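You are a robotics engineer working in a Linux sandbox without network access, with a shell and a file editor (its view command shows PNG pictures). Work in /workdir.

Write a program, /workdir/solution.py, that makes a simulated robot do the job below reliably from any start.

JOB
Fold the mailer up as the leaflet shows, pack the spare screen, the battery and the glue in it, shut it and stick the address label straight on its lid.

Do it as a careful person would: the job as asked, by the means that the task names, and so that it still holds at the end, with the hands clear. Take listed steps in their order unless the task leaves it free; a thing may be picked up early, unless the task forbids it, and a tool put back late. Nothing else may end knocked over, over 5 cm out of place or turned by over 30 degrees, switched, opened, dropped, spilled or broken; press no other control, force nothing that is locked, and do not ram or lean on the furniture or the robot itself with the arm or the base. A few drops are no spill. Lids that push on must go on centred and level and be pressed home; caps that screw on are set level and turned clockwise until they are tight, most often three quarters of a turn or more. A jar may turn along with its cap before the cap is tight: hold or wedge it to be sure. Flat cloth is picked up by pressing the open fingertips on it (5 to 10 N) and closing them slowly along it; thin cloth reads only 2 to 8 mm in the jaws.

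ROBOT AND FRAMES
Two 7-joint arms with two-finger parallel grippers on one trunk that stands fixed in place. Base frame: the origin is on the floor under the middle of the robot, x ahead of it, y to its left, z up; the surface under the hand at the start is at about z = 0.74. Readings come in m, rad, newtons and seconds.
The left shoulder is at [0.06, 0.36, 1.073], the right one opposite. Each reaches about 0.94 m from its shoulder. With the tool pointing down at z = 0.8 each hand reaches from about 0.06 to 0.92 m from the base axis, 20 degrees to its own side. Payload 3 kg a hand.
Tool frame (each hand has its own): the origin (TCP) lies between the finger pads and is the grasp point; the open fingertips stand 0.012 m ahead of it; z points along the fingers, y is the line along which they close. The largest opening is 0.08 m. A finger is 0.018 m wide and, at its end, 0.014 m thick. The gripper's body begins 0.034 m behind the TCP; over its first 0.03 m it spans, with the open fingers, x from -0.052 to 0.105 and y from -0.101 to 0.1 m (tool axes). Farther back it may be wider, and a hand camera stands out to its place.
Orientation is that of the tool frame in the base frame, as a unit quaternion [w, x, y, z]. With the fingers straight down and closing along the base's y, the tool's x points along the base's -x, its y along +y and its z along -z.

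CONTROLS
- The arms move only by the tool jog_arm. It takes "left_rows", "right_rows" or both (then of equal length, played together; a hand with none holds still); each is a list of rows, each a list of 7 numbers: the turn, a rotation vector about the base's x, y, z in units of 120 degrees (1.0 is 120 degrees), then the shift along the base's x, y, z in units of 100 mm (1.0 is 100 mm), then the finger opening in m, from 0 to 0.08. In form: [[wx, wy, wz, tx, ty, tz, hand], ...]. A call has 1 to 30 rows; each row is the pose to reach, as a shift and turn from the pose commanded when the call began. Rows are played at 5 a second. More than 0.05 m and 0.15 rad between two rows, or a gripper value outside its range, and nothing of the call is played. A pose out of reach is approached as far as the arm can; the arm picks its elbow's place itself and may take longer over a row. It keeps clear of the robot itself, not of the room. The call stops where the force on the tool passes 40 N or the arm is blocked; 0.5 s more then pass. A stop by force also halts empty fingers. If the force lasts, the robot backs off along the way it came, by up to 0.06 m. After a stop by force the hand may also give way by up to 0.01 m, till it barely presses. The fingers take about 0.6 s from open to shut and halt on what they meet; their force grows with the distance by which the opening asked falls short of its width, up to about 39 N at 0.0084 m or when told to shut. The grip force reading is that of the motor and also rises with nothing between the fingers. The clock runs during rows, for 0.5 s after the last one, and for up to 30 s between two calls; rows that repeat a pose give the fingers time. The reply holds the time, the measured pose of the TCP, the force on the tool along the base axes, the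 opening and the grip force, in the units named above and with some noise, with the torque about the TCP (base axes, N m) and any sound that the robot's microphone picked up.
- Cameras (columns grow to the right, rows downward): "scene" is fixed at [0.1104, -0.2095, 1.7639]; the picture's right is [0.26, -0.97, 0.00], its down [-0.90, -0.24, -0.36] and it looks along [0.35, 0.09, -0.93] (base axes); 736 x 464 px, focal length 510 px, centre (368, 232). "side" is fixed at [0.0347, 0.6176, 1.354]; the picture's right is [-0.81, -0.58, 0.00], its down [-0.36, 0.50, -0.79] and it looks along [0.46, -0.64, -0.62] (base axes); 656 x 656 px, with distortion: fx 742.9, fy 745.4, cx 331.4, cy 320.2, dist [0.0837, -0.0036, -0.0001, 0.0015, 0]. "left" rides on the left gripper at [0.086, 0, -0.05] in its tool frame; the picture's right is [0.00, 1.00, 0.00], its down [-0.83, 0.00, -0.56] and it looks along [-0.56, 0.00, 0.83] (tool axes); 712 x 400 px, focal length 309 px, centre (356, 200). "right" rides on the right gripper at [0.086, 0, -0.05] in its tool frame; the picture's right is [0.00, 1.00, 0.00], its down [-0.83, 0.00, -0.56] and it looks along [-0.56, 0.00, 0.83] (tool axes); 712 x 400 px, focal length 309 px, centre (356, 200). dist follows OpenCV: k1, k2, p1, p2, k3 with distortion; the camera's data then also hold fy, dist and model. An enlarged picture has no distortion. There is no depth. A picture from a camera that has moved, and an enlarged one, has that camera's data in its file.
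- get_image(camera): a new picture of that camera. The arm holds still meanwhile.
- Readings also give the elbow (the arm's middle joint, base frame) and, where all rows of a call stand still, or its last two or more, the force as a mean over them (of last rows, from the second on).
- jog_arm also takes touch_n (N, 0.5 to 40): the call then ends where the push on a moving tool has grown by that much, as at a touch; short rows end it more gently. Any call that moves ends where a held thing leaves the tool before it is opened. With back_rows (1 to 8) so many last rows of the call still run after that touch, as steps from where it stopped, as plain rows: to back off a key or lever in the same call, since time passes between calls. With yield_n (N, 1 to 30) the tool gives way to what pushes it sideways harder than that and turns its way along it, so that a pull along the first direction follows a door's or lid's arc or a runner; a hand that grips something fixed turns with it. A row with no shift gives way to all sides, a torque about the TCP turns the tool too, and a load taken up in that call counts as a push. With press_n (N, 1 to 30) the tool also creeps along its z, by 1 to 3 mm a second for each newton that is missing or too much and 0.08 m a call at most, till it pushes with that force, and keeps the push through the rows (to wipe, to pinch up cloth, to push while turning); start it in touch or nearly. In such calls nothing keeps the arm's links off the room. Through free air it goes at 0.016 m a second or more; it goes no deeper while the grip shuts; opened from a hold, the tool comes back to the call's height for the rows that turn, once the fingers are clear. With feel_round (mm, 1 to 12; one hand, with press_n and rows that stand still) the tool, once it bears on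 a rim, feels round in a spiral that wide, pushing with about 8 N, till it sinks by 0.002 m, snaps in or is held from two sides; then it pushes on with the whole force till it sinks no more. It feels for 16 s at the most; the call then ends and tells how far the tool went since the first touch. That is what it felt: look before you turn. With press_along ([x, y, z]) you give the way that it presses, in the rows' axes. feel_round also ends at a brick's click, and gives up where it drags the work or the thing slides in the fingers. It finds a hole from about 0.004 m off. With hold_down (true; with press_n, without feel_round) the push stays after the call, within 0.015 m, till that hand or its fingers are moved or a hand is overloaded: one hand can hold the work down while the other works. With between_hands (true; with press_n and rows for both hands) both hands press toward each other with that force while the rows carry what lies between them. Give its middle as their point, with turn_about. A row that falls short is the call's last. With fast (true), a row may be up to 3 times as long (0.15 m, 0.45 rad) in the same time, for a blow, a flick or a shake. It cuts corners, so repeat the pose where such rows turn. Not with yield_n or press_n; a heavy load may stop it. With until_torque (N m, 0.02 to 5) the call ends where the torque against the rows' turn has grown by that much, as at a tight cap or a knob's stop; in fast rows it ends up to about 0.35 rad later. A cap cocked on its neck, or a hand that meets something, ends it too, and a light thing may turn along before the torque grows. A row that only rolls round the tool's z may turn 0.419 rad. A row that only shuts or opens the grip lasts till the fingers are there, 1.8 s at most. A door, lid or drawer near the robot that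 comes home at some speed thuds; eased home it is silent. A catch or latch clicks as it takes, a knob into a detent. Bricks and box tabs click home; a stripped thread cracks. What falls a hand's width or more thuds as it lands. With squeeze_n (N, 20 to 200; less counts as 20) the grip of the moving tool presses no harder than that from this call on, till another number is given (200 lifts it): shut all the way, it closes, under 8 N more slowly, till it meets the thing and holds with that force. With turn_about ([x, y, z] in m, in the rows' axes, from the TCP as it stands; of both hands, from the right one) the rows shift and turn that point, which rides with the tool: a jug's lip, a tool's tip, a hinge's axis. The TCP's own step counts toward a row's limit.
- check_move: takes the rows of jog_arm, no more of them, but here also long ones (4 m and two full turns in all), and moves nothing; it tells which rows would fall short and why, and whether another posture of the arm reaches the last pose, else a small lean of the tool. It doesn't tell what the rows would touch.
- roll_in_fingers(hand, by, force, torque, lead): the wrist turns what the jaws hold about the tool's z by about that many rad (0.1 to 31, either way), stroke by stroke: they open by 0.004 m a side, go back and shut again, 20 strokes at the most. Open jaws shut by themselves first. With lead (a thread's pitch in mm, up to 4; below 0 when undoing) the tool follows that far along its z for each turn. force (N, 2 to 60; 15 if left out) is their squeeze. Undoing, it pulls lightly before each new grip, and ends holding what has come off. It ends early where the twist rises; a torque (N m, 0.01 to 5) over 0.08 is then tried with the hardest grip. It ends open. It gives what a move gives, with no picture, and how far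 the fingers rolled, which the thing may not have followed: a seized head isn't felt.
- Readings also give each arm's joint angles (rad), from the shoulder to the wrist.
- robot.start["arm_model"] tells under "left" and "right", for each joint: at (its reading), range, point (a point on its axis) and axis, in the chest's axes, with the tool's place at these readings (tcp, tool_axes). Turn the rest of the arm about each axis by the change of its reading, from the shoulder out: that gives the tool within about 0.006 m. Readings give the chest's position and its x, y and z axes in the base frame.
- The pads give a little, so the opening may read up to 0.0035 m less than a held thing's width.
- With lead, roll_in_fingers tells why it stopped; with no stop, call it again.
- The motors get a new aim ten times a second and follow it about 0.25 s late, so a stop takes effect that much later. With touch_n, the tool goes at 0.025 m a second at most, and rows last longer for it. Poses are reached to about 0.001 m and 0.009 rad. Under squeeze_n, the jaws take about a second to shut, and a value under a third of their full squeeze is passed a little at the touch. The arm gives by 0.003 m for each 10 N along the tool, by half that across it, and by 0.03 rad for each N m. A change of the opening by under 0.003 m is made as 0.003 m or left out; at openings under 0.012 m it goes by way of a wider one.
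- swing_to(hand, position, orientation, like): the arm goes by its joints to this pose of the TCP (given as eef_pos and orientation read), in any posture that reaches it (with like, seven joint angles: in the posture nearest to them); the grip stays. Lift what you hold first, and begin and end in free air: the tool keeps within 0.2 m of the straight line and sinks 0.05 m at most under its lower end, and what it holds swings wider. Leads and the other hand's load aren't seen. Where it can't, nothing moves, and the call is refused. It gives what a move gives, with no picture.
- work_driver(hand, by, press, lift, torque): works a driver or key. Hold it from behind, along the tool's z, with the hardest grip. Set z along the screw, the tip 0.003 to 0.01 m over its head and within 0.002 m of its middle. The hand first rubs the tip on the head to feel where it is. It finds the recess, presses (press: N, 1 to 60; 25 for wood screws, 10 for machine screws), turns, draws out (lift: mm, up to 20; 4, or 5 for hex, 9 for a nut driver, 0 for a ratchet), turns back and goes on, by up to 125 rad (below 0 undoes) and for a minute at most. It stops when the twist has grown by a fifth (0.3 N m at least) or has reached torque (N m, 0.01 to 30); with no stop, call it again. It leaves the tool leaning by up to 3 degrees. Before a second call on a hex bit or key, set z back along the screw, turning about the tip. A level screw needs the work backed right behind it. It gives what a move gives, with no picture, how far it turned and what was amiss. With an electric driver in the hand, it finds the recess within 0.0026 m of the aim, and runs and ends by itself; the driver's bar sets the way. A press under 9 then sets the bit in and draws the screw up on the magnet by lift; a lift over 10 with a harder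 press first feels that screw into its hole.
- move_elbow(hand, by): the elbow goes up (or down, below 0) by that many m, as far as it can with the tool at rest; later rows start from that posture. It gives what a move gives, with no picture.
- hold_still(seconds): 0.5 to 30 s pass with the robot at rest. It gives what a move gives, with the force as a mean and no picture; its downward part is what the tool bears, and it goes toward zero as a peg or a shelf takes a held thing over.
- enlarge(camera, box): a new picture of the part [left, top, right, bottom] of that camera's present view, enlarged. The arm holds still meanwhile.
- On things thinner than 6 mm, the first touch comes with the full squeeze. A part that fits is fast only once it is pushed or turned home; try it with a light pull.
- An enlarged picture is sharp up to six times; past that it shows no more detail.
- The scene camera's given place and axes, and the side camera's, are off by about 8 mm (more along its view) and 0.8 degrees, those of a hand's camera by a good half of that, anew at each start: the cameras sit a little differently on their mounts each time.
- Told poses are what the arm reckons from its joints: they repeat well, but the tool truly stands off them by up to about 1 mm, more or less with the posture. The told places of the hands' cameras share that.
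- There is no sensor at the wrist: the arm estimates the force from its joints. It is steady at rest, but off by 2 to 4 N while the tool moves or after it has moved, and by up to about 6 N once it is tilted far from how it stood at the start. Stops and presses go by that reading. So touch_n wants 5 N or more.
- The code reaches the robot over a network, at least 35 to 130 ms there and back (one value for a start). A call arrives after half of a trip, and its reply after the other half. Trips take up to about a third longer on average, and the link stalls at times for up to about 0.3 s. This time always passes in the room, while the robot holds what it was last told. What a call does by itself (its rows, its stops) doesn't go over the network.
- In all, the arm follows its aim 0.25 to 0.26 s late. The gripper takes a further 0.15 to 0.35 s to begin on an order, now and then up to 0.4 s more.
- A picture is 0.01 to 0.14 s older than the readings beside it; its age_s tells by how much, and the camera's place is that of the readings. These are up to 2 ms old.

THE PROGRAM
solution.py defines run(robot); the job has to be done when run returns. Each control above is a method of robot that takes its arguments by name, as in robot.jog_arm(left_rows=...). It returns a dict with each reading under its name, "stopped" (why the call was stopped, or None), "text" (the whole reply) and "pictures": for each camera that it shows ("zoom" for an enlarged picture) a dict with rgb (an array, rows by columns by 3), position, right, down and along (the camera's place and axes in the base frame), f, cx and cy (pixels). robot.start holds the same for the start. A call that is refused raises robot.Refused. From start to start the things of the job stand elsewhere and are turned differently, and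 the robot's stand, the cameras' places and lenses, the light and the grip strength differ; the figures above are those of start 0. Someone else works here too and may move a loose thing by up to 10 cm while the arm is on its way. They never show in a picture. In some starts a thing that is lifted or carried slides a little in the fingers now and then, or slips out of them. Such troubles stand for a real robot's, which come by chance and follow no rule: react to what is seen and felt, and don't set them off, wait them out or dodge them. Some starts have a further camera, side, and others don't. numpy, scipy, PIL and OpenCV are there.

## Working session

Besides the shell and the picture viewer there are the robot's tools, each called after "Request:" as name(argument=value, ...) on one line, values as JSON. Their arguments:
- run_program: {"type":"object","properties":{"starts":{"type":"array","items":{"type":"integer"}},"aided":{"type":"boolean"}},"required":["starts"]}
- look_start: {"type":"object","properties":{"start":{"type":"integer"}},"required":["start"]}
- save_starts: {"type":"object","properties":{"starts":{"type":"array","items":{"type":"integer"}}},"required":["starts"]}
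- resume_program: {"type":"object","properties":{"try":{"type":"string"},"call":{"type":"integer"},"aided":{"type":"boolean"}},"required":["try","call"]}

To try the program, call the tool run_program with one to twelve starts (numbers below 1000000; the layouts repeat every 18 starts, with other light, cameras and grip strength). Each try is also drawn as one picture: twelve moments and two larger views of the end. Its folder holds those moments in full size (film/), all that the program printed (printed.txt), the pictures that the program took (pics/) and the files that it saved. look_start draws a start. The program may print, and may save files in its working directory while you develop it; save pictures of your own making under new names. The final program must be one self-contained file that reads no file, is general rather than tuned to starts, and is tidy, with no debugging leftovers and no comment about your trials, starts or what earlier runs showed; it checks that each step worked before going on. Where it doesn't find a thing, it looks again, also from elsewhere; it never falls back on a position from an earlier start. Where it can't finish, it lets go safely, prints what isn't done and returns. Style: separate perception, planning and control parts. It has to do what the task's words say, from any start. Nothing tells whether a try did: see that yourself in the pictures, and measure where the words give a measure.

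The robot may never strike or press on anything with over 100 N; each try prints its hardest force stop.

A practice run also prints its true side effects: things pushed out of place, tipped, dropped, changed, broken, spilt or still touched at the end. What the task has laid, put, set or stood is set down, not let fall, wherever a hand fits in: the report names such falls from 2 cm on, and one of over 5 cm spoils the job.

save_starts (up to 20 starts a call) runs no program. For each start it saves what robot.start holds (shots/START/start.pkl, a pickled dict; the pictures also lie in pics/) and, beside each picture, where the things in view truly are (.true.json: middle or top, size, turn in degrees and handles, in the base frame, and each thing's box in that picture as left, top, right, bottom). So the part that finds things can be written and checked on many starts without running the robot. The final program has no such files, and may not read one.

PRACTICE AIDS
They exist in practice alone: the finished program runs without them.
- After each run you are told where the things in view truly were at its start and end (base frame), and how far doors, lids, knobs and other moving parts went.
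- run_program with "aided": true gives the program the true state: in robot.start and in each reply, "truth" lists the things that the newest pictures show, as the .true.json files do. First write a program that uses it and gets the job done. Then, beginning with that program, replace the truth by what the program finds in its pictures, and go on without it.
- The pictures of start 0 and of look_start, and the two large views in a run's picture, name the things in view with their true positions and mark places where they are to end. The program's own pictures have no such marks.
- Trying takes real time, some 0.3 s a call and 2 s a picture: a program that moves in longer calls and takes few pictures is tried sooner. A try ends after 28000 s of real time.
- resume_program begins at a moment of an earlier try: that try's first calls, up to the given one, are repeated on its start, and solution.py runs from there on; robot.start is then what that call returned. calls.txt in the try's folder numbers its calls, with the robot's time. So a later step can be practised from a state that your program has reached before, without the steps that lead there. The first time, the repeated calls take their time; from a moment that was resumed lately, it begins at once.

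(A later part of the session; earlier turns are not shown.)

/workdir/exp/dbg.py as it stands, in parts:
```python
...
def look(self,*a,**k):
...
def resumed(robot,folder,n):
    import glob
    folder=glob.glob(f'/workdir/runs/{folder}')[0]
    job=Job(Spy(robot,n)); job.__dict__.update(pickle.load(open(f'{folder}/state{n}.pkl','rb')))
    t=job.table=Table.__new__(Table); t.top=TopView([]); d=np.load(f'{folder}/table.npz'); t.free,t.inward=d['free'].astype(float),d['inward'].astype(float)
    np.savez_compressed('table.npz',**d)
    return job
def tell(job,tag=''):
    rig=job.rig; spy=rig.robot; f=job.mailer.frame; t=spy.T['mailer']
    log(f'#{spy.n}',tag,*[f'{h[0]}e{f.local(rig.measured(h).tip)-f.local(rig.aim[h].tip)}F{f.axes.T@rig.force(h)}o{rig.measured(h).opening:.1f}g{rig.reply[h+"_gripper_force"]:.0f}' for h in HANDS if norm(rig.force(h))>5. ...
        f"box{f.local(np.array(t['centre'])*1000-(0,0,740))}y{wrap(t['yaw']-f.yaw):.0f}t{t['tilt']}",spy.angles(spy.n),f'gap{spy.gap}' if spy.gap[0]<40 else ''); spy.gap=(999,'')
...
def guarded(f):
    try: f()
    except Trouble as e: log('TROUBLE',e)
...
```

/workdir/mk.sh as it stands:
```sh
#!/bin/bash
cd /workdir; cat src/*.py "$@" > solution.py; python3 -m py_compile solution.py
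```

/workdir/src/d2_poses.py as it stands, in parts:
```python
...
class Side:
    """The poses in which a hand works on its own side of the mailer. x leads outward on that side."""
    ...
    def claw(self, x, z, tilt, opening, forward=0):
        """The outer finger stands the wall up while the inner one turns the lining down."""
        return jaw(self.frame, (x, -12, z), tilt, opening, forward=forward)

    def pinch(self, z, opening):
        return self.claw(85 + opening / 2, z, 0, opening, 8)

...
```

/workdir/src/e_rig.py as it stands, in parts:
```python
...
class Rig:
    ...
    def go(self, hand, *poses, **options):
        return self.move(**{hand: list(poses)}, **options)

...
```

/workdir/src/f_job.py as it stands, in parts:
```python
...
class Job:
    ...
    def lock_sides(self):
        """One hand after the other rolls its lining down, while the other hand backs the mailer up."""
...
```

```bash
cd /workdir; sed -n 305,365p src/f_job.py; cat exp/dbg.py; cat res.sh brief.sh last.sh; cat exp/t1.py exp/c.py
```

```text
        self.hold_down(OTHER[hand])
        start = min(self.mailer[hand + ' back ear'], 10) - 10
        behind = plan.back_ear(start)
        rig.go(hand, plan.shift(behind, 70, 0, 130), plan.shift(behind, 55, 0, 45), plan.shift(behind, 30, 3, 3), behind)
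        self.expect(hand + ' back ear', 86, -40, 95)
        self.expect(hand + ' front ear', -29, -40, 95)
        self.expect('back', 80, 70, 90)
        rig.go(hand, *map(plan.back_ear, np.linspace(start, 64, 12)), step=12)
        rig.wait(12)
        sweep = [plan.back_ear_sweep(*point) for point in plan.BACK_EAR_SWEEP]
        rig.go(hand, *map(plan.back_ear, (50, 35, 20)), plan.shift(plan.back_ear(20), 40, 0, 20), step=20)
        rig.go(hand, plan.back_ear_sweep(175, 45, 45), sweep[0])
        rig.go(hand, *sweep[1:], step=12)
        rig.wait(CREASE_TIME)
        rig.go(hand, *sweep[-2:1:-1], plan.back_ear_sweep(150, 20, 60), plan.back_ear_sweep(190, 10, 120), step=20)

    def straighten_front(self):
        """A crease has some play, and folding the ears leaves the wall at the low end of it."""
        rig, plan = self.rig, EndWalls(self.mailer)
        outside = plan.front_fold(self.mailer['front'] - 15)
        self.hold_down('left')
        rig.go('right', outside.moved(100 * EZ), outside)
        self.expect('front', 89, 70, 95)
        rig.go('right', plan.front_fold(85), plan.front_fold(95), plan.front_fold(95), plan.front_fold(85), outside, step=4)

    def straighten_back(self):
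        """Nudges the tuck flap with the pad of one finger or the other."""
        rig, plan, start = self.rig, Side(self.mailer, 'left'), self.mailer['back']
        self.hold_down('right')
        rig.go('left', plan.tuck_grip(40, 70, 38), plan.tuck_grip(40, 0, 38))
        self.expect_back_wall()
        there = plan.tuck_grip(40, 0, 38, back=89)
        rig.go('left', plan.shift(there, 0, -18.5 * np.sign(89 - start), 0), step=3)
        rig.wait(1)
        rig.go('left', there, plan.tuck_grip(40, 70, 38, back=89), step=12)

    def expect_back_wall(self):
        self.expect_one_of([{'back': back, 'lid': lid} for back in (89, *range(55, 96, 5)) for lid in (3, -4, 10)])

    def back_upright(self):
        """Leaning out, it would bring its ears in the way of the rims; leaning in, the wings in the way of the linings."""
        return self.mailer['back'] > 86 and self.mailer.frame.local(self.mailer.spot('lid', 0, 138, CARD))[1] > 44.5

    # ---- Side walls

    def both(self, poses, **options):
        """Moves both hands alike, each on its own side."""
        self.rig.move(**{hand: poses(Side(self.mailer, hand)) for hand in HANDS}, **options)

    def crease_linings(self):
        """Lifts both linings off the table by friction, between the two hands."""
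        self.both(lambda plan: [plan.at_end(240, 120), plan.at_end(238, 8)])
        self.both(lambda plan: [plan.at_end(232, 1.5), plan.at_end(226, 0.6), plan.lining_lift(0, 4)], step=2)
        for hand in HANDS:
            self.expect(hand + ' lining', 27, 0, 50)
            self.expect(hand + ' wall', 0, 0, 15)
        for stage in range(0, 60, 10):
            self.both(lambda plan: [plan.lining_lift(angle, 4 + angle / 30) for angle in range(stage + 2, stage + 11, 2)])
        self.rig.wait(5)
        self.both(lambda plan: [plan.lining_lift(45, 2), plan.lining_lift(35, -1), plan.lining_lift(20, -5),
                                plan.at_end(245, 30, 10, 22)], step=20)


# ---------------- development only
import builtins, pickle, time, sys
np.set_printoptions(precision=0, suppress=True, linewidth=200)
_log=open('log.txt','w',buffering=1)
def log(*a): builtins.print(*a,file=_log)
_NAMES={'front wall':'front','back wall':'back','lid':'lid','tuck flap':'tuck'}
for _s in HANDS:
    for _a,_b in (('front ear','front ear'),('back ear','back ear'),('outer wall','wall'),('wall top','rim'),('inner wall','lining'),('lid wing','wing')): _NAMES[f'{_s} {_a}']=f'{_s} {_b}'
def short(n): return {'front':'F','back':'B','lid':'LID','tuck':'T'}.get(n) or n[0].upper()+{'front ear':'fe','back ear':'be','wall':'ow','rim':'top','lining':'iw','wing':'wing'}[n.split(' ',1)[1]]
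def arm_balls(model,q,side):
    R=np.eye(3); t=np.zeros(3); P=[]; Ax=[]
    for p,a,d in zip(np.array(model['point']),np.array(model['axis']),np.array(q)-model['at']):
        P.append(R@p+t); Ax.append(R@a); Rj=turn(a,np.degrees(d)); t=t+R@(p-Rj@p); R=R@Rj
    tcp=R@np.array(model['tcp'])+t; up=unit(P[6]-tcp); w=P[5]; f=Ax[4]*np.sign(Ax[4]@(P[3]-w)); s=-Ax[5]*side
    caps={'elbow':(P[3]-Ax[3]*0.06,P[3]+Ax[3]*0.06,0.06),'fore':(w+f*0.36,w+f*0.2,0.06),'blade':(w+f*0.2+s*0.06,w+s*0.085,0.042),'l6':(w+s*0.05,w-s*0.0,0.055),'l7':(tcp+up*0.11,tcp+up*0.25,0.047)}
    out={k:(np.linspace(a,b,9),r) for k,(a,b,r) in caps.items()}
    y=R@np.array(model['tool_axes'])[1]; out['hand']=(np.linspace(tcp+up*0.07-y*0.075,tcp+up*0.07+y*0.075,9),0.03)
    return out
class Spy:
    """counts calls, keeps the newest truth, notes forces, joint limits and the gap between the arms"""
    def __init__(s,robot,n=0):
        s.robot=robot; s.start=robot.start; s.Refused=robot.Refused; s.n=n; s.T={}; s.fresh={}; s.fmax=0; s.gap=(999,''); s.lim=(9,''); s.last=robot.start
        s.arms=robot.start.get('arm_model') or pickle.load(open('/workdir/shots/0/start.pkl','rb'))['arm_model']
    def __getattr__(s,name):
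        def call(**k):
            r=getattr(s.robot,name)(**k); s.n+=1
            for t in r.get('truth',[]): s.T[t['name']]=t; s.fresh[t['name']]=s.n
            if r.get('stopped'): log(f'  #{s.n} STOP',r['stopped'][:130])
            if name!='check_move' and 'out of reach' in r['text']: log(f'  #{s.n}',[l[:200] for l in r['text'].split('\n') if 'reach' in l])
            for l in r['text'].split('\n'):
                if 'heard' in l: log(f'  #{s.n}',l[:80])
            if 'left_eef_pos' in r:
                s.last=r; s.fmax=max(s.fmax,*[norm(r[h+'_contact_force']) for h in HANDS])
                a,b=(arm_balls(s.arms[h],r[h+'_joint angles'],g) for h,g in (('left',1),('right',-1)))
                s.gap=min(s.gap,*[(round(1000*(np.linalg.norm(A[:,None]-B,axis=2).min()-ra-rb)),f'{i}/{j}#{s.n}') for i,(A,ra) in a.items() for j,(B,rb) in b.items()])
                for h in HANDS:
                    q=np.array(r[h+'_joint angles']); lo,hi=np.array(s.arms[h]['range']).T; m=np.minimum(q-lo,hi-q); s.lim=min(s.lim,(round(float(m.min()),2),f'{h[0]}q{m.argmin()+1}#{s.n}'))
            if TRACE and name in('jog_arm','hold_still'): log(f'    #{s.n}',*[f'{h[0]}F{np.array(r[h+"_contact_force"])}o{r[h+"_opening"]*1000:.0f}' for h in HANDS],s.angles(s.n))
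            return r
        return call
    def true(s,since): return {_NAMES[n[7:]]:t['now'] for n,t in s.T.items() if 'now' in t and s.fresh[n]>=since}
    def angles(s,since): return ' '.join(f'{short(k)}={v:.0f}' for k,v in s.true(since).items() if abs(v)>1.5)
TRACE=False
_look=Job.look; _track=track; _shares=[]
def track(*a,**k):
    r=_track(*a,**k); _shares.append(0 if r is None else filling(r,a[1],'card')); return r
def look(self,*a,**k):
    choices=list(self.unsure); unsure={n for o in choices for d in o for n in d}; before=self.mailer; _look(self,*a,**k); spy=self.rig.robot; m=self.mailer; T=spy.true(spy.n-8); t=spy.T.get('mailer')
    s=f"#{spy.n} look {m['x']:.0f},{m['y']:.0f},{wrap(m['yaw']):.0f} s{_shares[-1]:.2f}"
    if t and spy.fresh['mailer']>=spy.n-8: s+=f" err {m['x']-t['centre'][0]*1000:.0f},{m['y']-t['centre'][1]*1000:.0f},{wrap(m['yaw']-t['yaw']):.0f}"+(f" tilt{t['tilt']}" if t['tilt'] else '')
    s+=' '+' '.join(f'{short(k)}={m[k]:.0f}'+(f'({T[k]:.0f})' if k in T else '') for k in PANELS if k in m and (k in unsure or (k in T and abs(T[k]-m[k])>5)))
    s+=f' |F{spy.fmax:.0f}'+(f' gap{spy.gap}' if spy.gap[0]<30 else '')+(f' lim{spy.lim}' if spy.lim[0]<0.15 else ''); spy.fmax=0; spy.gap=(999,''); spy.lim=(9,'')
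    if m['tuck']>45 and m['lid']<0 and m['left wing']>60: s+=' in '+','.join('%.2f'%filling(Thing(block(*ITEM_SIZES[n]),dict(z=STOWAGE[n].floor)).at(m.frame),self.views,ITEM_COLOURS[n]) for n in STOWAGE)
    log(s); self.saved[spy.n]=pickle.dumps({k:v for k,v in self.__dict__.items() if k in('mailer','label','crosswise','square','items','cameras')})
    open(f'state{spy.n}.pkl','wb').write(self.saved[spy.n]); pickle.dump((before,choices,T,t),open(f'truth{spy.n}.pkl','wb'))
Job.look=look; Job.saved={}
def _announce(name):
    f=getattr(Job,name)
    def g(self,*a,**k):
        log(f'#{self.rig.robot.n} {name}',*[x for x in a if isinstance(x,(str,int))]); return f(self,*a,**k)
    setattr(Job,name,g)
for _n in list(Job.__dict__):
    if _n.split('_')[0] in('crease','straighten','raise','carry','fold','lock','set','bend','pack','shut','stick','press','peel','withdraw') and _n!='carry': _announce(_n)
_survey=Job.survey
def survey(self):
    _survey(self); T=self.rig.robot.T
    e=lambda b,n,p: vec(b['x']-T[n]['centre'][0]*1000,b['y']-T[n]['centre'][1]*1000,wrap(b['yaw']-T[n]['yaw'],p)) if n in T else ''
    log('survey',e(self.mailer,'mailer',360),*[e(i,n,180) for n,i in self.items.items()],e(self.label,'address label',360),'places',*[(p['x'],p['y'],round(self.table.room(p.outline()))) for p in (self.crosswise,self.square)])
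    pickle.dump({k:v for k,v in self.__dict__.items() if k in('mailer','label','crosswise','square','items','cameras')},open(f'state{self.rig.robot.n}.pkl','wb'))
    t=self.table; np.savez_compressed('table.npz',free=t.free.astype('f2'),inward=t.inward.astype('f2'))
Job.survey=survey
_locate=Job.locate
def locate(self,name):
    d=_locate(self,name); spy=self.rig.robot; t=spy.T.get(name); i=self.items[name]
    e=vec(i['x']-t['centre'][0]*1000,i['y']-t['centre'][1]*1000,wrap(i['yaw']-t['yaw'],180)) if t else vec(0,0,0)
    if d>12 or abs(e).max()>3.5: log(f'located #{spy.n} {name} moved {d:.0f} err',e)
    return d
Job.locate=locate
import types
_m=sys.modules.setdefault('jobmod',types.ModuleType('jobmod'))
for _c in (Thing,Part,Camera): _c.__module__='jobmod'; setattr(_m,_c.__name__,_c)
_run=run
def run(robot): guarded(lambda: _run(Spy(robot)))
RESUME=None
def resumed(robot,folder,n):
    import glob
    folder=glob.glob(f'/workdir/runs/{folder}')[0]
    job=Job(Spy(robot,n)); job.__dict__.update(pickle.load(open(f'{folder}/state{n}.pkl','rb')))
    t=job.table=Table.__new__(Table); t.top=TopView([]); d=np.load(f'{folder}/table.npz'); t.free,t.inward=d['free'].astype(float),d['inward'].astype(float)
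    np.savez_compressed('table.npz',**d)
    return job
def tell(job,tag=''):
    rig=job.rig; spy=rig.robot; f=job.mailer.frame; t=spy.T['mailer']
    log(f'#{spy.n}',tag,*[f'{h[0]}e{f.local(rig.measured(h).tip)-f.local(rig.aim[h].tip)}F{f.axes.T@rig.force(h)}o{rig.measured(h).opening:.1f}g{rig.reply[h+"_gripper_force"]:.0f}' for h in HANDS if norm(rig.force(h))>5.5],
        f"box{f.local(np.array(t['centre'])*1000-(0,0,740))}y{wrap(t['yaw']-f.yaw):.0f}t{t['tilt']}",spy.angles(spy.n),f'gap{spy.gap}' if spy.gap[0]<40 else ''); spy.gap=(999,'')
def go_on(job,first):
    S=job.steps(); job.look()
    for s in S[[i for i,s in enumerate(S) if first in s.name][0]:]: job.achieve(s)
    log('ALL DONE')
_fl=find_laid_label
def find_laid_label(parts,frame,*a):
    r=_fl(parts,frame,*a)
    if r: log('laid',np.round(frame.local(r.frame.origin)[:2]),round(r['yaw']-frame.yaw,1))
    return r
def guarded(f):
    try: f()
    except Trouble as e: log('TROUBLE',e)
def traced(job):
    move=job.rig.move
    def m(*a,**k):
        try: return move(*a,**k)
        finally: tell(job,' '.join(f'{h[0]}{job.mailer.frame.side(h).local(k[h][-1].tip)}' for h in HANDS if h in k))
    job.rig.move=m
def q(rig,tag=''): log(tag,*[f"{h[0]}{np.round(np.array(rig.joints(h))*100)}" for h in HANDS])
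def probe(job,hand='left'):
    rig=job.rig; f=job.mailer.frame.side(hand); p=rig.aim[hand]
    Rig.move(rig,**{hand:[p.moved(EZ*max(0,120-p.tip[2])),f.pose((30,-90,110),vec(0.2,-0.3,1),-EY,30)]}); tell(job,'probe')
def qtraced(job,*hands):
    move=job.rig.move
    def m(*a,**k):
        try: return move(*a,**k)
        finally: log(f'#{job.rig.robot.n}',*[f"{h[0]}{job.mailer.frame.side(h).local(k[h][-1].tip)}q{np.round(np.array(job.rig.joints(h))*100)}".replace('.','') for h in hands if h in k])
    job.rig.move=m
_plh=Job.press_lining_home
def plh(self,hand):
    _plh(self,hand); T=self.rig.robot.true(self.rig.robot.n); log('rim %s/%s'%tuple(round(T.get(f'{hand} {p}',-1)) for p in('rim','lining')))
Job.press_lining_home=plh
#!/bin/bash
# res.sh folder n 'python statements'
cd /workdir; cat > exp/r1.py <<EOT
def main(robot):
    job=resumed(robot,'$1',$2); rig=job.rig
    ${3:-go_on(job,"crease the front")}
def run(robot): guarded(lambda: main(robot))
EOT
./mk.sh exp/dbg.py exp/r1.py
#!/bin/bash
# compact logs of the newest batch
N=$(ls -d /workdir/runs/* | tail -1 | sed 's/_start.*//')
for R in /workdir/runs/${1:-$(basename $N)}_start*; do echo "== $(basename $R)"; python3 /workdir/exp/brief.py $R; done
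#!/bin/bash
N=$(ls -d /workdir/runs/* | tail -1 | sed 's/_start.*//')
for R in ${N}_start*; do echo $R; cat $R/log.txt 2>/dev/null | sed "s/\. / /g; s/\.\]/]/g; s/  */ /g"; tail -${1:-8} $R/printed.txt; tail -1 $R/calls.txt | cut -c1-80; done
def main(robot):
    job=resumed(robot,*CASE); rig=job.rig
    job.look(); S=[s for s in job.steps() if 'lock' in s.name][0]
    job.achieve(S)
def run(robot): guarded(lambda: main(robot))
CASE=('139_start9',306)
```

```bash
cd /workdir; cat src/a_geometry.py src/b_model.py src/d1_layout.py
```

```text
"""Folds a mailer from its flat blank, packs it, shuts it and sticks the address label on its lid.

Lengths are in mm and angles in degrees. The world frame is the robot's base frame, raised to the table top.
The mailer's frame lies in the middle of its floor, with x toward its right wall and y toward its back wall.
"""
import contextlib
import itertools
import re
from collections import namedtuple
from functools import partial

import cv2
import numpy as np
from scipy import ndimage, stats
from scipy.spatial.transform import Rotation

# ======================================================================================================
# Geometry
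# ======================================================================================================

EX, EY, EZ = np.eye(3)
TABLE_TOP = np.array([0.0, 0.0, 0.74])
HANDS = ('left', 'right')
OTHER = {'left': 'right', 'right': 'left'}
SIGN = {'left': -1, 'right': 1}


class Trouble(Exception):
    """A step has gone wrong."""


def vec(*values):
    return np.array(values, float)


def sin(angle):
    return np.sin(np.radians(angle))


def cos(angle):
    return np.cos(np.radians(angle))


def norm(v):
    return float(np.linalg.norm(v))


def unit(v):
    return np.asarray(v, float) / norm(v)


def wrap(angle, period=360):
    return (angle + period / 2) % period - period / 2


def turn(axis, angle=1.0):
    """The rotation by angle * |axis| about axis."""
    return cv2.Rodrigues(np.radians(angle * np.asarray(axis, float)))[0]


def turn_between(a, b):
    """The rotation vector that takes the axes a to the axes b."""
    return np.degrees(Rotation.from_matrix(b @ a.T).as_rotvec())


def heading(angle):
    return vec(cos(angle), sin(angle), 0)


def lean(toward, angle):
    return EZ * cos(angle) + unit(toward) * sin(angle)


def rectangle(x0, x1, y0, y1):
    return [(x0, y0), (x1, y0), (x1, y1), (x0, y1)]


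class Pose(namedtuple('Pose', 'tip axes opening')):
    """A hand in the world: the point between its fingertips, its tool axes and its opening."""

    def moved(self, shift):
        return self._replace(tip=self.tip + shift)

    def opened(self, opening):
        return self._replace(opening=opening)


class Frame:
    """An upright frame on the table. Mirrored in x, it lets one routine serve either side of the mailer."""

    def __init__(self, x=0.0, y=0.0, yaw=0.0, mirror=1):
        self.origin, self.yaw = vec(x, y, 0), yaw
        self.axes = turn(EZ, yaw) @ np.diag([mirror, 1.0, 1.0])

    def side(self, hand):
        return Frame(*self.origin[:2], self.yaw, SIGN[hand])

    def point(self, p):
        return np.asarray(p, float) @ self.axes.T + self.origin

    def local(self, p):
        return (np.asarray(p, float) - self.origin) @ self.axes

    def pose(self, tip, up, camera, opening):
        """up leads from the fingertips to the wrist, camera to the side on which the hand's camera rides."""
        z = -self.axes @ unit(up)
        x = self.axes @ camera
        x = unit(x - z * (x @ z))
        return Pose(self.point(tip), np.c_[x, np.cross(z, x), z], opening)

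    def shift(self, pose, *by):
        return pose.moved(self.axes @ vec(*by))


WORLD = Frame()


# ======================================================================================================
# Models of the things
# ======================================================================================================

class Part:
    """An upright prism. A panel of the mailer also hangs from a parent, by a crease through a point along an axis."""

    def __init__(self, corners, height, parent=None, crease=None, axis=None):
        self.corners, self.height = np.array(corners, float), height
        self.parent, self.crease, self.axis = parent, crease, axis
        points, tangents = [], []
        for a, b in zip(self.corners, np.roll(self.corners, -1, axis=0)):
            count = int(norm(b - a) / 6) + 1
            points += [a + (b - a) * (k + 0.5) / count for k in range(count)]
            tangents += [unit(b - a)] * count
        self.edge, self.tangent = np.pad(points, ((0, 0), (0, 1))), np.pad(tangents, ((0, 0), (0, 1)))
        self.solid = np.array([(x, y, z) for z in (0, height) for x, y in self.corners])


CARD = 3.0


def blank_panels():
    def panel(corners, parent, crease, axis, flip=(1, 1)):
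        return Part(np.array(corners) * flip, CARD, parent, vec(*crease, CARD / 2), vec(*axis, 0))

    panels = {
        'floor': Part(rectangle(-88, 88, -49, 49), CARD),
        'front': panel(rectangle(-86.5, 86.5, -113, -49), 'floor', (0, -49), (-1, 0)),
        'back': panel(rectangle(-86.5, 86.5, 49, 114), 'floor', (0, 49), (1, 0)),
        'lid': panel(rectangle(-78.5, 78.5, 114, 208.5), 'back', (0, 114), (1, 0)),
        'tuck': panel([(-73, 208.5), (73, 208.5), (73, 248), (67, 261), (52, 267.5), (-52, 267.5), (-67, 261),
                       (-73, 248)], 'lid', (0, 208.5), (1, 0))}
    ear = [(85, 52.6), (126, 52.6), (130, 57), (130, 97), (106, 112), (85, 113)]
    lining = [(160.1, -47), (222.5, -43), (222.5, -9.5), (225.5, -9.5), (225.5, 9.5), (222.5, 9.5), (222.5, 43),
              (160.1, 47)]
    wing = [(77, 118), (90, 120), (105, 129), (120, 142), (134, 158), (134, 184), (77, 204)]
    for side, s in SIGN.items():
        for name, corners, parent, x, flip_y in (
                ('wall', rectangle(88.4, 153.1, -50.5, 50.5), 'floor', 88.4, 1),
                ('rim', rectangle(153.1, 160.1, -47.5, 47.5), side + ' wall', 153.1, 1),
                ('lining', lining, side + ' rim', 160.1, 1),
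                ('front ear', ear, 'front', 85, -1),
                ('back ear', ear, 'back', 85, 1),
                ('wing', wing, 'lid', 77, 1)):
            panels[f'{side} {name}'] = panel(corners, parent, (x * s, 0), (0, -s), (s, flip_y))
    return panels


class Thing(dict):
    """Where a thing lies: its x, y, yaw and perhaps z, and the angles of its creases under the panels' names."""

    def __init__(self, parts, state):
        super().__init__({name: 0.0 for name, part in parts.items() if part.parent}, **state)
        self.parts = parts

    def but(self, changes):
        return Thing(self.parts, {**self, **changes})

    def at(self, frame):
        return self.but(dict(x=frame.origin[0], y=frame.origin[1], yaw=frame.yaw))

    @property
    def frame(self):
        return Frame(self['x'], self['y'], self['yaw'])

    def placed(self):
        """The axes and the origin of every part, in the world."""
        places = {}
        for name, part in self.parts.items():
            if part.parent is None:
                places[name] = turn(EZ, self['yaw']), vec(self['x'], self['y'], self.get('z', 0))
            else:
                axes, origin = places[part.parent]
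                folded = axes @ turn(part.axis, self[name])
                places[name] = folded, origin + (axes - folded) @ part.crease
        return places

    def spot(self, name, *point):
        axes, origin = self.placed()[name]
        return axes @ vec(*point) + origin

    def solids(self):
        return [self.parts[name].solid @ axes.T + origin for name, (axes, origin) in self.placed().items()]

    def outline(self):
        return np.vstack([self.parts[name].edge @ axes.T + origin for name, (axes, origin) in self.placed().items()])


def block(length, width, height, y=0.0):
    return {'body': Part(rectangle(-length / 2, length / 2, y - width / 2, y + width / 2), height)}


def fingers(hand):
    """The corners of two solids that amply hold the fingers of a hand."""
    corners = np.array([(x, hand.opening / 2 + y, z) for x in (-14, 14) for y, z in ((-4, 4), (19, 4), (-4, -46), (34, -46))])
    return [hand.tip + (corners * (1, side, 1)) @ hand.axes.T for side in (1, -1)]


def side_angles(side, wall, rim, lining):
    return {side + ' wall': wall, side + ' rim': rim, side + ' lining': lining}


# A side wall is locked, or it has sprung back from there, or it has hardly been lifted.
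SIDE_STATES = ((90, 90, 90), (43, 25, 45), (70, 60, 60), (20, 15, 35), (2, 5, 20), (0, 0, 8))
PANELS = blank_panels()
BLANK = Thing(PANELS, dict(x=0.0, y=0.0, yaw=0.0))
ITEM_SIZES = {'spare screen': (132, 58, 16), 'battery': (85, 48, 16), 'glue': (115, 24, 18)}
ITEM_COLOURS = {'spare screen': 'orange', 'battery': 'blue', 'glue': 'white'}
LABEL = block(60, 85, 0)
LABEL_END = block(60, 25, 0, y=30)
FEEDER_HEIGHT = 75
FEEDER = block(120, 118, FEEDER_HEIGHT, y=40)


# ======================================================================================================
# Planning: where to work
# ======================================================================================================

SHOULDERS = {'left': vec(60, 360, 333), 'right': vec(60, -360, 333)}
OUTWARD = {'left': EY, 'right': -EY}
HAND_OUTLINE = np.array([(0, 103, 0), (0, -103, 0), (20, 60, 0), (20, -60, 0), (-20, 60, 0), (-20, -60, 0),
                         (105, 22, 0), (105, -22, 0), (-55, 22, 0), (-55, -22, 0)])


def area(*rectangles):
    return {str(bounds): Part(rectangle(*bounds), 0) for bounds in rectangles}


# The front and back walls are raised with the blank lying crosswise, so that each hand has one end of it on its
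# own side; the rest is done with the front wall toward the robot. These areas hold the blank and the hands.
CROSSWISE_AREA = area((-230, 230, -55, 55), (-135, 135, -240, 270), (-60, 110, 270, 370))
SQUARE_AREA = area((-375, 375, -45, 30), (-290, 290, -110, 110), (-220, 220, 0, 190), (-130, 130, 0, 280))


def wrist(hand, pose):
    """The wrist as seen from the shoulder."""
    return pose.tip - 219 * pose.axes[:, 2] - SHOULDERS[hand]


def reach_margin(hand, pose):
    """How far the wrist is from being too near the shoulder or too far from it."""
    span = norm(wrist(hand, pose))
    return min(span - 315, 775 - span)


def kept_from_shoulder(hand, pose, span):
    """The pose, moved outward on the level if that is needed to keep the wrist so far from the shoulder."""
    x, y, z = wrist(hand, pose)
    lack = np.sqrt(max(0, span ** 2 - z ** 2)) - np.hypot(x, y)
    return pose.moved(max(0, lack) * unit((x, y, 0)))


def hand_room(table, pose):
    return table.room(pose.tip + HAND_OUTLINE @ pose.axes.T)


def work_places(table):
    """The two places of the mailer, as the areas that the work takes up there."""
    def best(parts, yaw, footing, wish):
        turned = Thing(parts, dict(x=0, y=0, yaw=yaw))
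        outline, footing = turned.outline(), turned.frame.point([footing])

        def cost(place):
            place = vec(*place, 0)
            room = table.room(outline + place)
            return (8 * max(0, 20 - room) + 30 * max(0, 3 - room) + 20 * max(0, -table.support(footing + place))
                    + norm(place - wish))

        x, y = min(itertools.product(range(390, 680, 10), range(-120, 220, 10)), key=cost)
        return turned.but(dict(x=x, y=y))

    return best(CROSSWISE_AREA, 0, (-218, 0, 0), vec(470, -30, 0)), best(SQUARE_AREA, -90, (0, -75, 0), vec(470, 20, 0))


def offset_from(mailer, place):
    """How far the mailer is from a place; a degree counts as 3 mm."""
    return max(norm(mailer.frame.origin - place.frame.origin), 3 * abs(wrap(mailer['yaw'] - place['yaw'])))


def plan_route(mailer, place, table):
    """Frames that lead to a place: a shift to where there is room to turn, the turn and another shift."""
    start, goal = mailer.frame, place.frame
    outline = start.local(mailer.outline())[::2]
    change = wrap(goal.yaw - start.yaw)

    def route(via, change):
        stops = [vec(*start.origin[:2], start.yaw), vec(*via, start.yaw), vec(*via, start.yaw + change),
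                 vec(*goal.origin[:2], start.yaw + change)]
        return [start] + [Frame(*values) for a, b in zip(stops, stops[1:])
                          for values in np.linspace(a, b, int(norm((b - a) * (1, 1, 3)) / 15) + 2)[1:]]

    def cost(frames):
        crowding = sum(max(0, 20 - table.room(frame.point(outline))) for frame in frames)
        overhang = sum(max(0, 60 - table.support(frame.point([(0, 30, 0)]))) for frame in frames)
        return crowding + overhang + 3 * len(frames)

    vias = [start.origin[:2]] + [goal.origin[:2] + (x, y) for x in range(-120, 91, 30) for y in range(-90, 151, 30)]
    return min((route(via, change) for via in vias), key=cost)


# The flat blank is carried between two closed hands, each with its fingertips in an inside corner of the outline.
CORNER_PAIRS = [((130 * s, 50.5), (-130 * s, -50.5)) for s in (1, -1)] + [((73 * s, 208.5), (-130 * s, -50.5)) for s in (1, -1)]
SHOVES = [((130, 50.5), -EX), ((-130, 50.5), EX), ((0, -113), EY), ((0, 267.5), -EY)]
CAMERA_SIDES = (EX, EY, -EX, -EY)


def corner_pose(frame, corner, camera, z=1.7, gap=0.7):
    half = vec(9, 13.3) if camera[0] else vec(13.3, 9)
    return frame.pose((*(corner + np.sign(corner) * (half + gap)), z), EZ, camera, 0)


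def corner_margins(hand, corner, camera, route, table):
    """How amply a hand can keep its fingertips in a corner, at each frame of a route."""
    poses = [corner_pose(frame, corner, camera) for frame in route]
    return np.array([min(reach_margin(hand, pose), hand_room(table, pose) - 10, table.support([pose.tip]) - 15,
                         (pose.axes[:, 0] @ OUTWARD[hand] - cos(100)) * 200) for pose in poses])


def plan_corner_grip(route, table):
    """The corner and the camera's side for each hand that last for the longest part of the route, and that part."""
    options = []
    for pair in CORNER_PAIRS + [pair[::-1] for pair in CORNER_PAIRS]:
        apart = np.array([(frame.axes[1, :2] @ unit(np.subtract(*pair)) - cos(52)) * 200 for frame in route])
        if apart[0] < -10:
            continue
        choices = [[(corner, camera, corner_margins(hand, corner, camera, route, table)) for camera in CAMERA_SIDES]
                   for hand, corner in zip(HANDS, pair)]
        for left, right in itertools.product(*choices):
            margins = np.minimum.accumulate(np.min([apart, left[2], right[2]], axis=0))
            options.append((margins, {'left': left[:2], 'right': right[:2]}))
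    for slack in (0, 10):
        margins, grip = max(options, key=lambda option: ((option[0] > -slack).sum(), np.minimum(option[0], 40).mean()))
        count = (margins > -slack).sum()
        if count >= min(5, len(route)):
            return grip, route[:count]
    return None


def plan_shove(mailer, place, table):
    """Where two hands find no room, one pushes the blank straight on toward its middle, to where they do."""
    start, options = mailer.frame, []
    outline = start.local(mailer.outline())
    for (corner, way), length, hand, camera in itertools.product(SHOVES, (40, 60, 90), HANDS, CAMERA_SIDES):
        route = [Frame(*start.point(way * ahead)[:2], start.yaw) for ahead in range(0, length + 1, 10)]
        margin = min(corner_margins(hand, corner, camera, route, table).min(), table.support([route[-1].origin]) - 50,
                     (table.room(route[-1].point(outline)) - 5) / 3, start.point((*corner, 0)) @ OUTWARD[hand] + 50)
        if margin > -10:
            options.append((norm(route[-1].origin - place.frame.origin) - 3 * min(margin, 20), {hand: (corner, camera)}, route))
    for _, grip, route in sorted(options, key=lambda option: option[0]):
        if plan_corner_grip(plan_route(mailer.at(route[-1]), place, table), table):
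            return grip, route
    raise Trouble('there is no way to get hold of the blank')


def footprint(item, fingers_too=False):
    """Points all over the ground under an item, and with that the ground that the fingers need to take it."""
    length, width = item.parts['body'].corners.max(axis=0) + (0, 28 * fingers_too)
    return item.frame.point(list(itertools.product(np.linspace(-length, length, 9), np.linspace(-width, width, 7), [0])))


def plan_parking(item, others, busy, table):
    """A place for an item that is clear of the busy areas and from which it can be taken again."""
    chart, neighbours = table.distance_from(busy), table.distance_from(others)

    def cost(place):
        ground, pose = footprint(place), place.frame.pose((0, 0, 80), EZ, EX * np.sign(place['yaw'] - 45), 0)
        margins = (table.read(chart, ground) - 20, table.support(ground) - 12, hand_room(table, pose) - 30,
                   reach_margin('left', pose) - 20, table.read(neighbours, footprint(place, True)) - 10,
                   table.read(neighbours, ground) - 35)
        return (-20 * np.minimum(margins, 0).sum() - np.minimum(margins, 30).sum()
                + norm(place.frame.origin - item.frame.origin) / 20)

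    return min((item.but(dict(x=x, y=y, yaw=yaw)) for x in range(300, 821, 20) for y in range(200, 661, 20)
                for yaw in (0, 90)), key=cost)
```

```bash
cd /workdir; ./last.sh 3; ls runs | tail -8; grep -n "" runs/142_start9/calls.txt | tail -50 | cut -c1-150
```

```text
/workdir/runs/142_start9
#317 look 448,23,-89 s0.94 err 0,2,1 Lbe=91(86) Rbe=96(89) |F3
#317 straighten_back
#333 look 448,23,-90 s0.93 err 0,2,0 B=89(89) LID=6(6) Lbe=91(86) Rbe=96(89) |F20
#333 crease_linings
#353 look 449,22,-89 s0.92 err 1,1,1 Low=0(0) Liw=28(29) Lbe=91(86) Row=-0(0) Riw=28(28) Rbe=96(89) |F17
#353 lock_sides
#353 raise_sides
#357 press_lining_home right
 #364 heard: click
rim 82/97
#368 press_lining_home left
 #371 heard: click
rim 88/92
#384 look 450,24,-89 s0.90 err 1,1,0 F=90 B=89 LID=6(5) Low=90(90) Ltop=90(88) Liw=90(92) Row=91(90) Rtop=90(81) Riw=90(98) Rfe=95(89) Rbe=96(89) |F35
384 806.4 s jog_arm
137_start13
138_start13
139_start13
139_start8
139_start9
140_start9
141_start9
142_start9
335:335 714.0 s jog_arm
336:336 715.7 s jog_arm
337:337 717.3 s jog_arm
338:338 718.9 s jog_arm
339:339 720.5 s jog_arm
340:340 722.1 s jog_arm
341:341 723.7 s jog_arm
342:342 729.3 s hold_still
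343:343 731.0 s jog_arm
344:344 733.9 s jog_arm
345:345 736.4 s swing_to
346:346 738.9 s swing_to
347:347 740.7 s jog_arm
348:348 740.8 s get_image
349:349 740.9 s get_image
350:350 743.3 s jog_arm
351:351 743.4 s get_image
352:352 743.5 s get_image
353:353 746.0 s jog_arm
354:354 750.5 s jog_arm
355:355 756.2 s jog_arm
356:356 757.7 s jog_arm
357:357 760.1 s jog_arm
358:358 762.5 s jog_arm
359:359 764.0 s jog_arm
360:360 765.4 s jog_arm
361:361 766.2 s jog_arm
362:362 771.9 s jog_arm
363:363 773.1 s jog_arm
364:364 774.5 s jog_arm
365:365 776.2 s jog_arm
366:366 777.8 s jog_arm
367:367 779.3 s jog_arm
368:368 781.9 s jog_arm
369:369 784.3 s jog_arm
370:370 785.6 s jog_arm
371:371 787.0 s jog_arm
372:372 788.2 s jog_arm
373:373 789.8 s jog_arm
374:374 792.4 s jog_arm
375:375 794.0 s jog_arm
376:376 796.5 s swing_to
377:377 799.1 s swing_to
378:378 801.1 s jog_arm
379:379 801.2 s get_image
380:380 801.3 s get_image
381:381 803.7 s jog_arm
382:382 803.8 s get_image
383:383 803.9 s get_image
384:384 806.4 s jog_arm
```

```bash
cd /workdir; cat src/c_perception.py
```

```text
# ======================================================================================================
# Perception
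# ======================================================================================================

def chroma(rgb):
    """How red against blue, how green against both and how bright each pixel is, in logarithms."""
    red, green, blue = np.log(cv2.GaussianBlur(rgb.astype(np.float32), (0, 0), 0.8) + 4).transpose(2, 0, 1)
    return np.dstack([red - blue, green - (red + blue) / 2, green])


def sample(image, pixels):
    flat = pixels.reshape(-1, pixels.shape[-2], 2).astype(np.float32)
    return cv2.remap(image.astype(np.float32), flat, None, cv2.INTER_LINEAR).reshape(pixels.shape[:-1])


def fill_hull(canvas, pixels):
    return cv2.fillConvexPoly(canvas, cv2.convexHull(np.round(pixels * 8).astype(np.int32)), 1, shift=3)


class Camera:
    """What is learnt of a camera: how it is turned and shifted on its mount, and how it shows the table."""

    def __init__(self):
        self.mount = np.zeros(6)
        self.table_colour = None


class View:
    """A hand's picture, with its pixels sorted by colour. Colours are judged against that of the table."""

    def __init__(self, picture, camera, hand):
        self.camera, self.rgb = camera, picture['rgb']
        self.position = (np.array(picture['position']) - TABLE_TOP) * 1000
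        self.axes = np.c_[picture['right'], picture['down'], picture['along']]
        self.focal, self.centre = picture['f'], vec(picture['cx'], picture['cy']) - 0.5
        colour = chroma(self.rgb)
        if camera.table_colour is None:
            camera.table_colour = self.commonest_colour(colour)
        red, green, bright = (colour - camera.table_colour).transpose(2, 0, 1)
        table = (red > -0.17) & (red < 0.13 + 0.3 * np.minimum(bright, 0)) & (abs(green) < 0.05)
        masks = {'table': table,
                 'card': (red > 0.5) & (red < 1.05) & (green > 0.015) & (bright > -1.2),
                 'orange': (red > 0.8) & (green < 0.015),
                 'blue': red < -0.19,
                 'white': (abs(red - 0.3) < 0.17) & (bright > 0.2),
                 'dark': (red > -0.1) & (red < 0.45) & (bright < -0.35) & ~table,
                 'any': True}
        self.clear = self.cover(fingers(hand)) == 0
        self.masks = {name: mask & self.clear for name, mask in masks.items()}
        self.warmth = self.rgb[..., 0] - np.exp(camera.table_colour[0]) * self.rgb[..., 2]
        self.evidence = cv2.resize(self.masks['card'].astype(np.float32) - self.masks['table'], None, fx=0.5, fy=0.5,
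                                   interpolation=cv2.INTER_AREA)

    def contrast(self, colour):
        """A level that falls at the edge of a thing of that colour, and what lies inside and outside that edge."""
        masks = self.masks
        if colour == 'paper':
            return self.rgb[..., 2], masks['white'], ~masks['white'] & self.clear
        inside = masks['card'] if colour == 'card' else ~masks['table'] & ~masks['card'] & self.clear
        return self.warmth * (-1 if colour == 'blue' else 1), inside, masks['table']

    def commonest_colour(self, colour):
        grid = np.array(list(itertools.product(np.arange(400, 750, 8), np.arange(-550, 550, 8), [0])))
        pixels = np.round(self.project(grid)).astype(int)
        pixels = pixels[self.within(pixels)]
        seen = colour[pixels[:, 1], pixels[:, 0]]
        counts, bins = np.histogram(seen[:, 0], np.arange(-1.2, 0.1, 0.04))
        peak = bins[np.convolve(counts, [1, 2, 3, 2, 1], 'same').argmax()] + 0.02
        return np.median(seen[abs(seen[:, 0] - peak) < 0.15], axis=0)

    def project(self, points):
        mount = self.camera.mount
        local = ((points - self.position) @ self.axes - mount[3:]) @ turn(mount[:3])
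        return self.centre + self.focal * local[..., :2] / np.maximum(local[..., 2:], 10)

    def within(self, pixels, margin=0):
        return ((pixels >= margin) & (pixels <= vec(*self.rgb.shape[1::-1]) - 1 - margin)).all(axis=-1)

    def cover(self, solids, scale=1.0):
        """The pixels that convex solids cover."""
        canvas = np.zeros([int(n * scale) for n in self.rgb.shape[:2]], np.uint8)
        for corners in solids:
            fill_hull(canvas, (self.project(corners) + 0.5) * scale - 0.5)
        return canvas


class TopView:
    """The views laid over one another, as seen from straight above on a level plane."""
    CELL = 3.0
    CORNER = vec(100, -850)
    SHAPE = (320, 570)

    def __init__(self, views, height=0.0):
        self.points = np.dstack([*(np.indices(self.SHAPE) * self.CELL + self.CORNER[:, None, None]),
                                 np.full(self.SHAPE, height)])
        self.views = [(view, view.project(self.points)) for view in views]

    def seen(self, colour):
        """1 where any view shows that colour."""
        return np.max([sample(view.masks[colour], pixels) for view, pixels in self.views], axis=0)

    def cells(self, points):
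        return (np.asarray(points)[..., :2] - self.CORNER) / self.CELL

    def draw(self, thing, canvas, cells):
        for corners in thing.solids():
            fill_hull(canvas, cells(corners)[:, ::-1])
        return canvas

    def match(self, parts, inside, around, yaws, allowed=None):
        """The place at which a shape covers the most of `inside` and has the most of `around` round it."""
        reach = max(norm(corner) for part in parts.values() for corner in part.corners)
        half = int(reach / self.CELL) + 7
        best = (-np.inf, None)
        for yaw in yaws:
            shape = self.draw(Thing(parts, dict(x=0, y=0, yaw=yaw)), np.zeros((2 * half + 1,) * 2, np.uint8),
                              lambda points: points[:, :2] / self.CELL + half)
            distance = ndimage.distance_transform_edt(1 - shape)
            ring = (distance > 1.5) & (distance < 5)
            score = sum(cv2.filter2D(image, -1, (kernel / kernel.sum()).astype(np.float32), borderType=0)
                        for image, kernel in ((inside, shape), (around, ring))) / 2
            if allowed is not None:
                score[~allowed] = -np.inf
            cell = np.unravel_index(score.argmax(), score.shape)
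            if score[cell] > best[0]:
                best = (score[cell], Thing(parts, dict(zip(('x', 'y', 'yaw'), (*self.points[cell][:2], yaw)))))
        return best


class Edges:
    """Points on the outline of a thing in a view, and where the picture has its edge near each of them."""

    def __init__(self, thing, view, colour, reach):
        self.view = view
        places = thing.placed()
        names = np.concatenate([[name] * len(part.edge) for name, part in thing.parts.items()] * 2)
        local = np.vstack([part.edge for part in thing.parts.values()] * 2)
        rise = np.concatenate([[part.height] * len(part.edge) for part in thing.parts.values()] * 2)[:, None] * EZ
        tangent = np.vstack([part.tangent * way for way in (1, -1) for part in thing.parts.values()])
        self.names = names
        low, high, ahead = (self.pixels(places, points) for points in (local, local + rise, local + tangent))
        normal = (ahead - low) @ np.array([[0, -1], [1, 0]])
        normal /= np.linalg.norm(normal, axis=1, keepdims=True) + 1e-9
        upper = ((high - low) * normal).sum(axis=1, keepdims=True) > 0
        local, pixels = local + rise * upper, np.where(upper, high, low)
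        covered = sample(view.cover(thing.solids(), 2.0), (self.across(pixels, normal, vec(1.3, 2.5, 4)) + 0.25) * 2)
        keep = (covered.max(axis=1) < 0.4) & view.within(pixels, 4)
        self.expected = int(keep.sum())
        offset, found = self.search(pixels[keep], normal[keep], colour, reach) if self.expected else ([], [])
        keep = np.flatnonzero(keep)[found]
        self.names, self.local, self.normal = names[keep], local[keep], normal[keep]
        self.target = pixels[keep] + normal[keep] * np.array(offset)[found, None]

    def pixels(self, places, local):
        points = np.zeros_like(local)
        for name, (axes, origin) in places.items():
            mine = self.names == name
            points[mine] = local[mine] @ axes.T + origin
        return self.view.project(points)

    @staticmethod
    def across(pixels, normal, offsets):
        return pixels[:, None] + normal[:, None] * offsets[:, None]

    def search(self, pixels, normal, colour, reach):
        """Finds, along each normal, the step from the thing's colour to that of its ground."""
        offsets = np.arange(-reach - 3, reach + 3.1, 0.5)
        line = self.across(pixels, normal, offsets)
        level, inner, outer = (sample(image, line) for image in self.view.contrast(colour))
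        fall = (level[:, 4:-8] - level[:, 8:-4]) * (inner[:, :-12] + inner[:, 3:-9] > 0.9) * (outer[:, 12:] > 0.5)
        best = (fall / (1 + (offsets[6:-6] / reach) ** 2)).argmax(axis=1)
        rows = np.arange(len(best))
        window = level[rows[:, None], best[:, None] + np.arange(13)]
        slope = np.maximum(window[:, :-1] - window[:, 1:], 0) ** 2 + 1e-9
        offset = offsets[best] + 0.25 + 0.5 * (slope @ np.arange(12)) / slope.sum(axis=1)
        return offset, fall[rows, best] > 4

    def misfit(self, places):
        return ((self.pixels(places, self.local) - self.target) * self.normal).sum(axis=1)


def refine(thing, views, doubt, colour='card', cameras=(), reaches=(10, 6, 3, 3)):
    """Fits the outline of a thing to the views.

    doubt names the unknowns of the thing and tells how far off each may be. The mounts of the given cameras
    are fitted along with them. Returns the thing and the share of its outline that the pictures bear out.
    """
    keys = list(doubt)
    spread = vec(*doubt.values(), *[0.4, 0.4, 0.4, 4, 4, 4] * len(cameras))
    prior = vec(*[thing[key] for key in keys], *[0] * (6 * len(cameras)))
    values = np.concatenate([prior[:len(keys)], *[camera.mount for camera in cameras]])

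    def apply(values):
        for camera, mount in zip(cameras, values[len(keys):].reshape(-1, 6)):
            camera.mount = mount.copy()
        return thing.but(dict(zip(keys, values)))

    def misfit(values):
        places = apply(values).placed()
        return np.concatenate([found.misfit(places) for found in edges])

    for reach in reaches:
        edges = [Edges(apply(values), view, colour, reach) for view in views]
        error = misfit(values)
        slopes = np.array([(misfit(values + step) - error) / 0.01 for step in np.eye(len(values)) * 0.01]).T
        change = np.zeros(len(values))
        for _ in range(6):
            weights = 1 / (1 + ((error + slopes @ change) / (reach / 5)) ** 2) / (reach / 3) ** 2
            change = np.linalg.solve((slopes.T * weights) @ slopes + np.diag(spread ** -2),
                                     (prior - values) / spread ** 2 - (slopes.T * weights) @ error)
        values = values + change
    share = (abs(misfit(values)) < 1.5).sum() / max(1, sum(found.expected for found in edges))
    return apply(values), share


def find_blank(views):
    top = TopView(views, CARD)
    card, table = top.seen('card'), top.seen('table')
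    score, blank = top.match(PANELS, card - table, table - card, range(-180, 180, 4))
    return blank if score > 0.6 else None


def filling(thing, views, colour):
    """The share of a thing's silhouettes that shows a colour."""
    covers = [(view, view.cover(thing.solids()) > 0) for view in views]
    return (sum(view.masks[colour][cover].sum() for view, cover in covers)
            / max(1, sum(view.clear[cover].sum() for view, cover in covers)))


def track(mailer, views, choices):
    """Finds the mailer again. Each of the choices lists the ways in which some of its creases may now stand."""
    unsure = {name for options in choices for option in options for name in option}

    def merit(guess):
        solids = guess.solids()
        return (sum((view.cover(solids, 0.5) * view.evidence).sum() for view in views)
                - 0.2 * sum(abs(guess[name] - mailer[name]) for name in unsure))

    def shifts(guess, step):
        return [guess.but({key: guess[key] + way * step * scale}) for way in (1, -1)
                for key, scale in (('x', 1), ('y', 1), ('yaw', 0.4))]

    for best in [mailer] + shifts(mailer, 110):
        for steps in ((32, 16, 8, 4), (8, 4)):
            for step in steps:
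                while (near := max([best] + shifts(best, step), key=merit)) is not best:
                    best = near
            for options in choices:
                best = max([best, *map(best.but, options)], key=merit)
        doubt = {name: 4 if name in unsure else 1.5 for name, part in PANELS.items()
                 if part.parent and (name in unsure or abs(best[name]) > 3)}
        best, _ = refine(best, views, dict(doubt, x=10, y=10, yaw=3), reaches=(8, 5, 3, 3))
        if filling(best, views, 'card') > 0.6 and filling(best, views, 'table') < 0.04:
            return best
    return None


def find_item(name, views, near=None):
    """Finds one of the things to be packed, anywhere on the table or within 150 mm of a place."""
    length, width, height = ITEM_SIZES[name]
    colour, top = ITEM_COLOURS[name], TopView(views, height)
    own, table = top.seen(colour), top.seen('table')
    allowed = None if near is None else np.linalg.norm(top.points[..., :2] - near[:2], axis=2) < 150
    other = np.maximum(top.seen('card'), table * (1 - own / 2))
    score, item = top.match(block(length, width, height), own - other, other - own, range(0, 180, 6), allowed)
    if score < 0.4:
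        return None
    return refine(item, views, dict(x=6, y=6, yaw=5), colour, reaches=(6, 4, 3))[0]


def find_label(views):
    """Finds the label on its feeder. Its free end points along the -y of its frame."""
    top = TopView(views, FEEDER_HEIGHT)
    white, dark, table = top.seen('white'), top.seen('dark'), top.seen('table')
    allowed = ndimage.uniform_filter(table, 80) > 0.4
    score, label = top.match(LABEL, white - table, dark - white, range(0, 180, 6), allowed)
    if score < 0.4:
        return None

    def darkness_behind(guess):
        points = guess.frame.point([(x, y, 0) for x in range(-45, 46, 9) for y in range(52, 90, 6)])
        return sample(dark - table, top.cells(points)[None, :, ::-1]).mean()

    label = max((label.but({'z': FEEDER_HEIGHT, 'yaw': label['yaw'] - half}) for half in (0, 180)), key=darkness_behind)
    return refine(label, views, dict(x=6, y=6, yaw=5), 'paper', reaches=(6, 4, 3))[0]


def find_laid_label(parts, frame, height, views):
    """Finds the label, or a part of it, near the middle of the lid."""
    def fit(y):
        guess = Thing(parts, dict(z=height)).at(Frame(*frame.point((0, y, 0))[:2], frame.yaw))
        return refine(guess, views, dict(x=15, y=15, yaw=8), 'paper', reaches=(14, 8, 4, 3))

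    label, share = max(map(fit, (0, -10, 10)), key=lambda result: result[1])
    return label if share > 0.3 and filling(label, views, 'white') > 0.5 else None


class Table:
    """The front and left edges of the table, and the fixed things that stand on it."""

    def __init__(self, views, loose, feeder):
        self.top = top = TopView(views)
        covered = self.distance_from(loose) < 15
        bare = ndimage.binary_opening(top.seen('table') > 0.5, iterations=2)
        patches, _ = ndimage.label(bare | covered)
        bare &= patches == np.bincount(patches[patches > 0]).argmax()
        x, y = top.points[..., 0], top.points[..., 1]
        front = self.edge(x, y, bare & (abs(y) < 450), covered)
        left = self.edge(-y.T[::-1], x.T[::-1], (bare & (front > 20) & (front < 350)).T[::-1], covered.T[::-1])
        self.inward = np.minimum(front, left[::-1].T)
        blocked = ndimage.binary_opening((self.inward > 15) & ~bare & ~covered & (top.seen('any') > 0.5), iterations=4)
        self.free = self.signed_distance(blocked | (self.distance_from([feeder]) < 0))

    @staticmethod
    def edge(depth, along, bare, covered):
        """How far each cell lies behind the line at which the bare table begins, going down the columns."""
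        columns = np.flatnonzero(bare.any(axis=0))
        first = bare[:, columns].argmax(axis=0)
        plain = ~covered[np.maximum(first - 3, 0), columns]
        cells = first[plain], columns[plain]
        slope, offset = stats.siegelslopes(depth[cells], along[cells])
        return depth - offset - slope * along

    def signed_distance(self, mask):
        return (ndimage.distance_transform_edt(~mask) - ndimage.distance_transform_edt(mask)) * self.top.CELL

    def distance_from(self, things):
        """A chart of the distance from the things."""
        canvas = np.zeros(self.top.SHAPE, np.uint8)
        for thing in things:
            self.top.draw(thing, canvas, self.top.cells)
        return self.signed_distance(canvas > 0)

    def read(self, chart, points):
        return ndimage.map_coordinates(chart, self.top.cells(points).T, order=1, mode='nearest').min()

    def room(self, points):
        """The least distance of the points from a fixed thing."""
        return self.read(self.free, points)

    def support(self, points):
        """The least distance by which the points lie inside the table's edge."""
        return self.read(self.inward, points)
```

```bash
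cd /workdir; cat > exp/t2.py <<'EOF'
def plh(self,hand):
    rig, plan = self.rig, Side(self.mailer, hand)
    clicks = rig.clicks
    rig.go(hand, plan.pinch(40, 24), plan.pinch(31, 6), plan.pinch(25, 6), step=8); tell(self,'in')
    for k in range(5):
        rig.go(hand, plan.pinch(24, 9)); tell(self,'open')
        with contextlib.suppress(Trouble):
            rig.go(hand, plan.pinch(17, 9), plan.pinch(14.5, 9), step=2.5)
        tell(self,'pressed')
        rig.go(hand, plan.pinch(24, 9)); tell(self,'up')
        rig.go(hand, plan.pinch(24, 4)); tell(self,'pinched')
    rig.go(hand, plan.pinch(28, 9), plan.claw(100, 30, 0, 30, 8), plan.claw(100, 60, 0, 50, 8)); tell(self,'off')
Job.press_lining_home=plh
def main(robot):
    job=resumed(robot,'142_start9',353); rig=job.rig
    job.lock_sides(); job.look()
def run(robot): guarded(lambda: main(robot))
EOF
./mk.sh exp/dbg.py exp/t2.py
```

```text
(no output)
```

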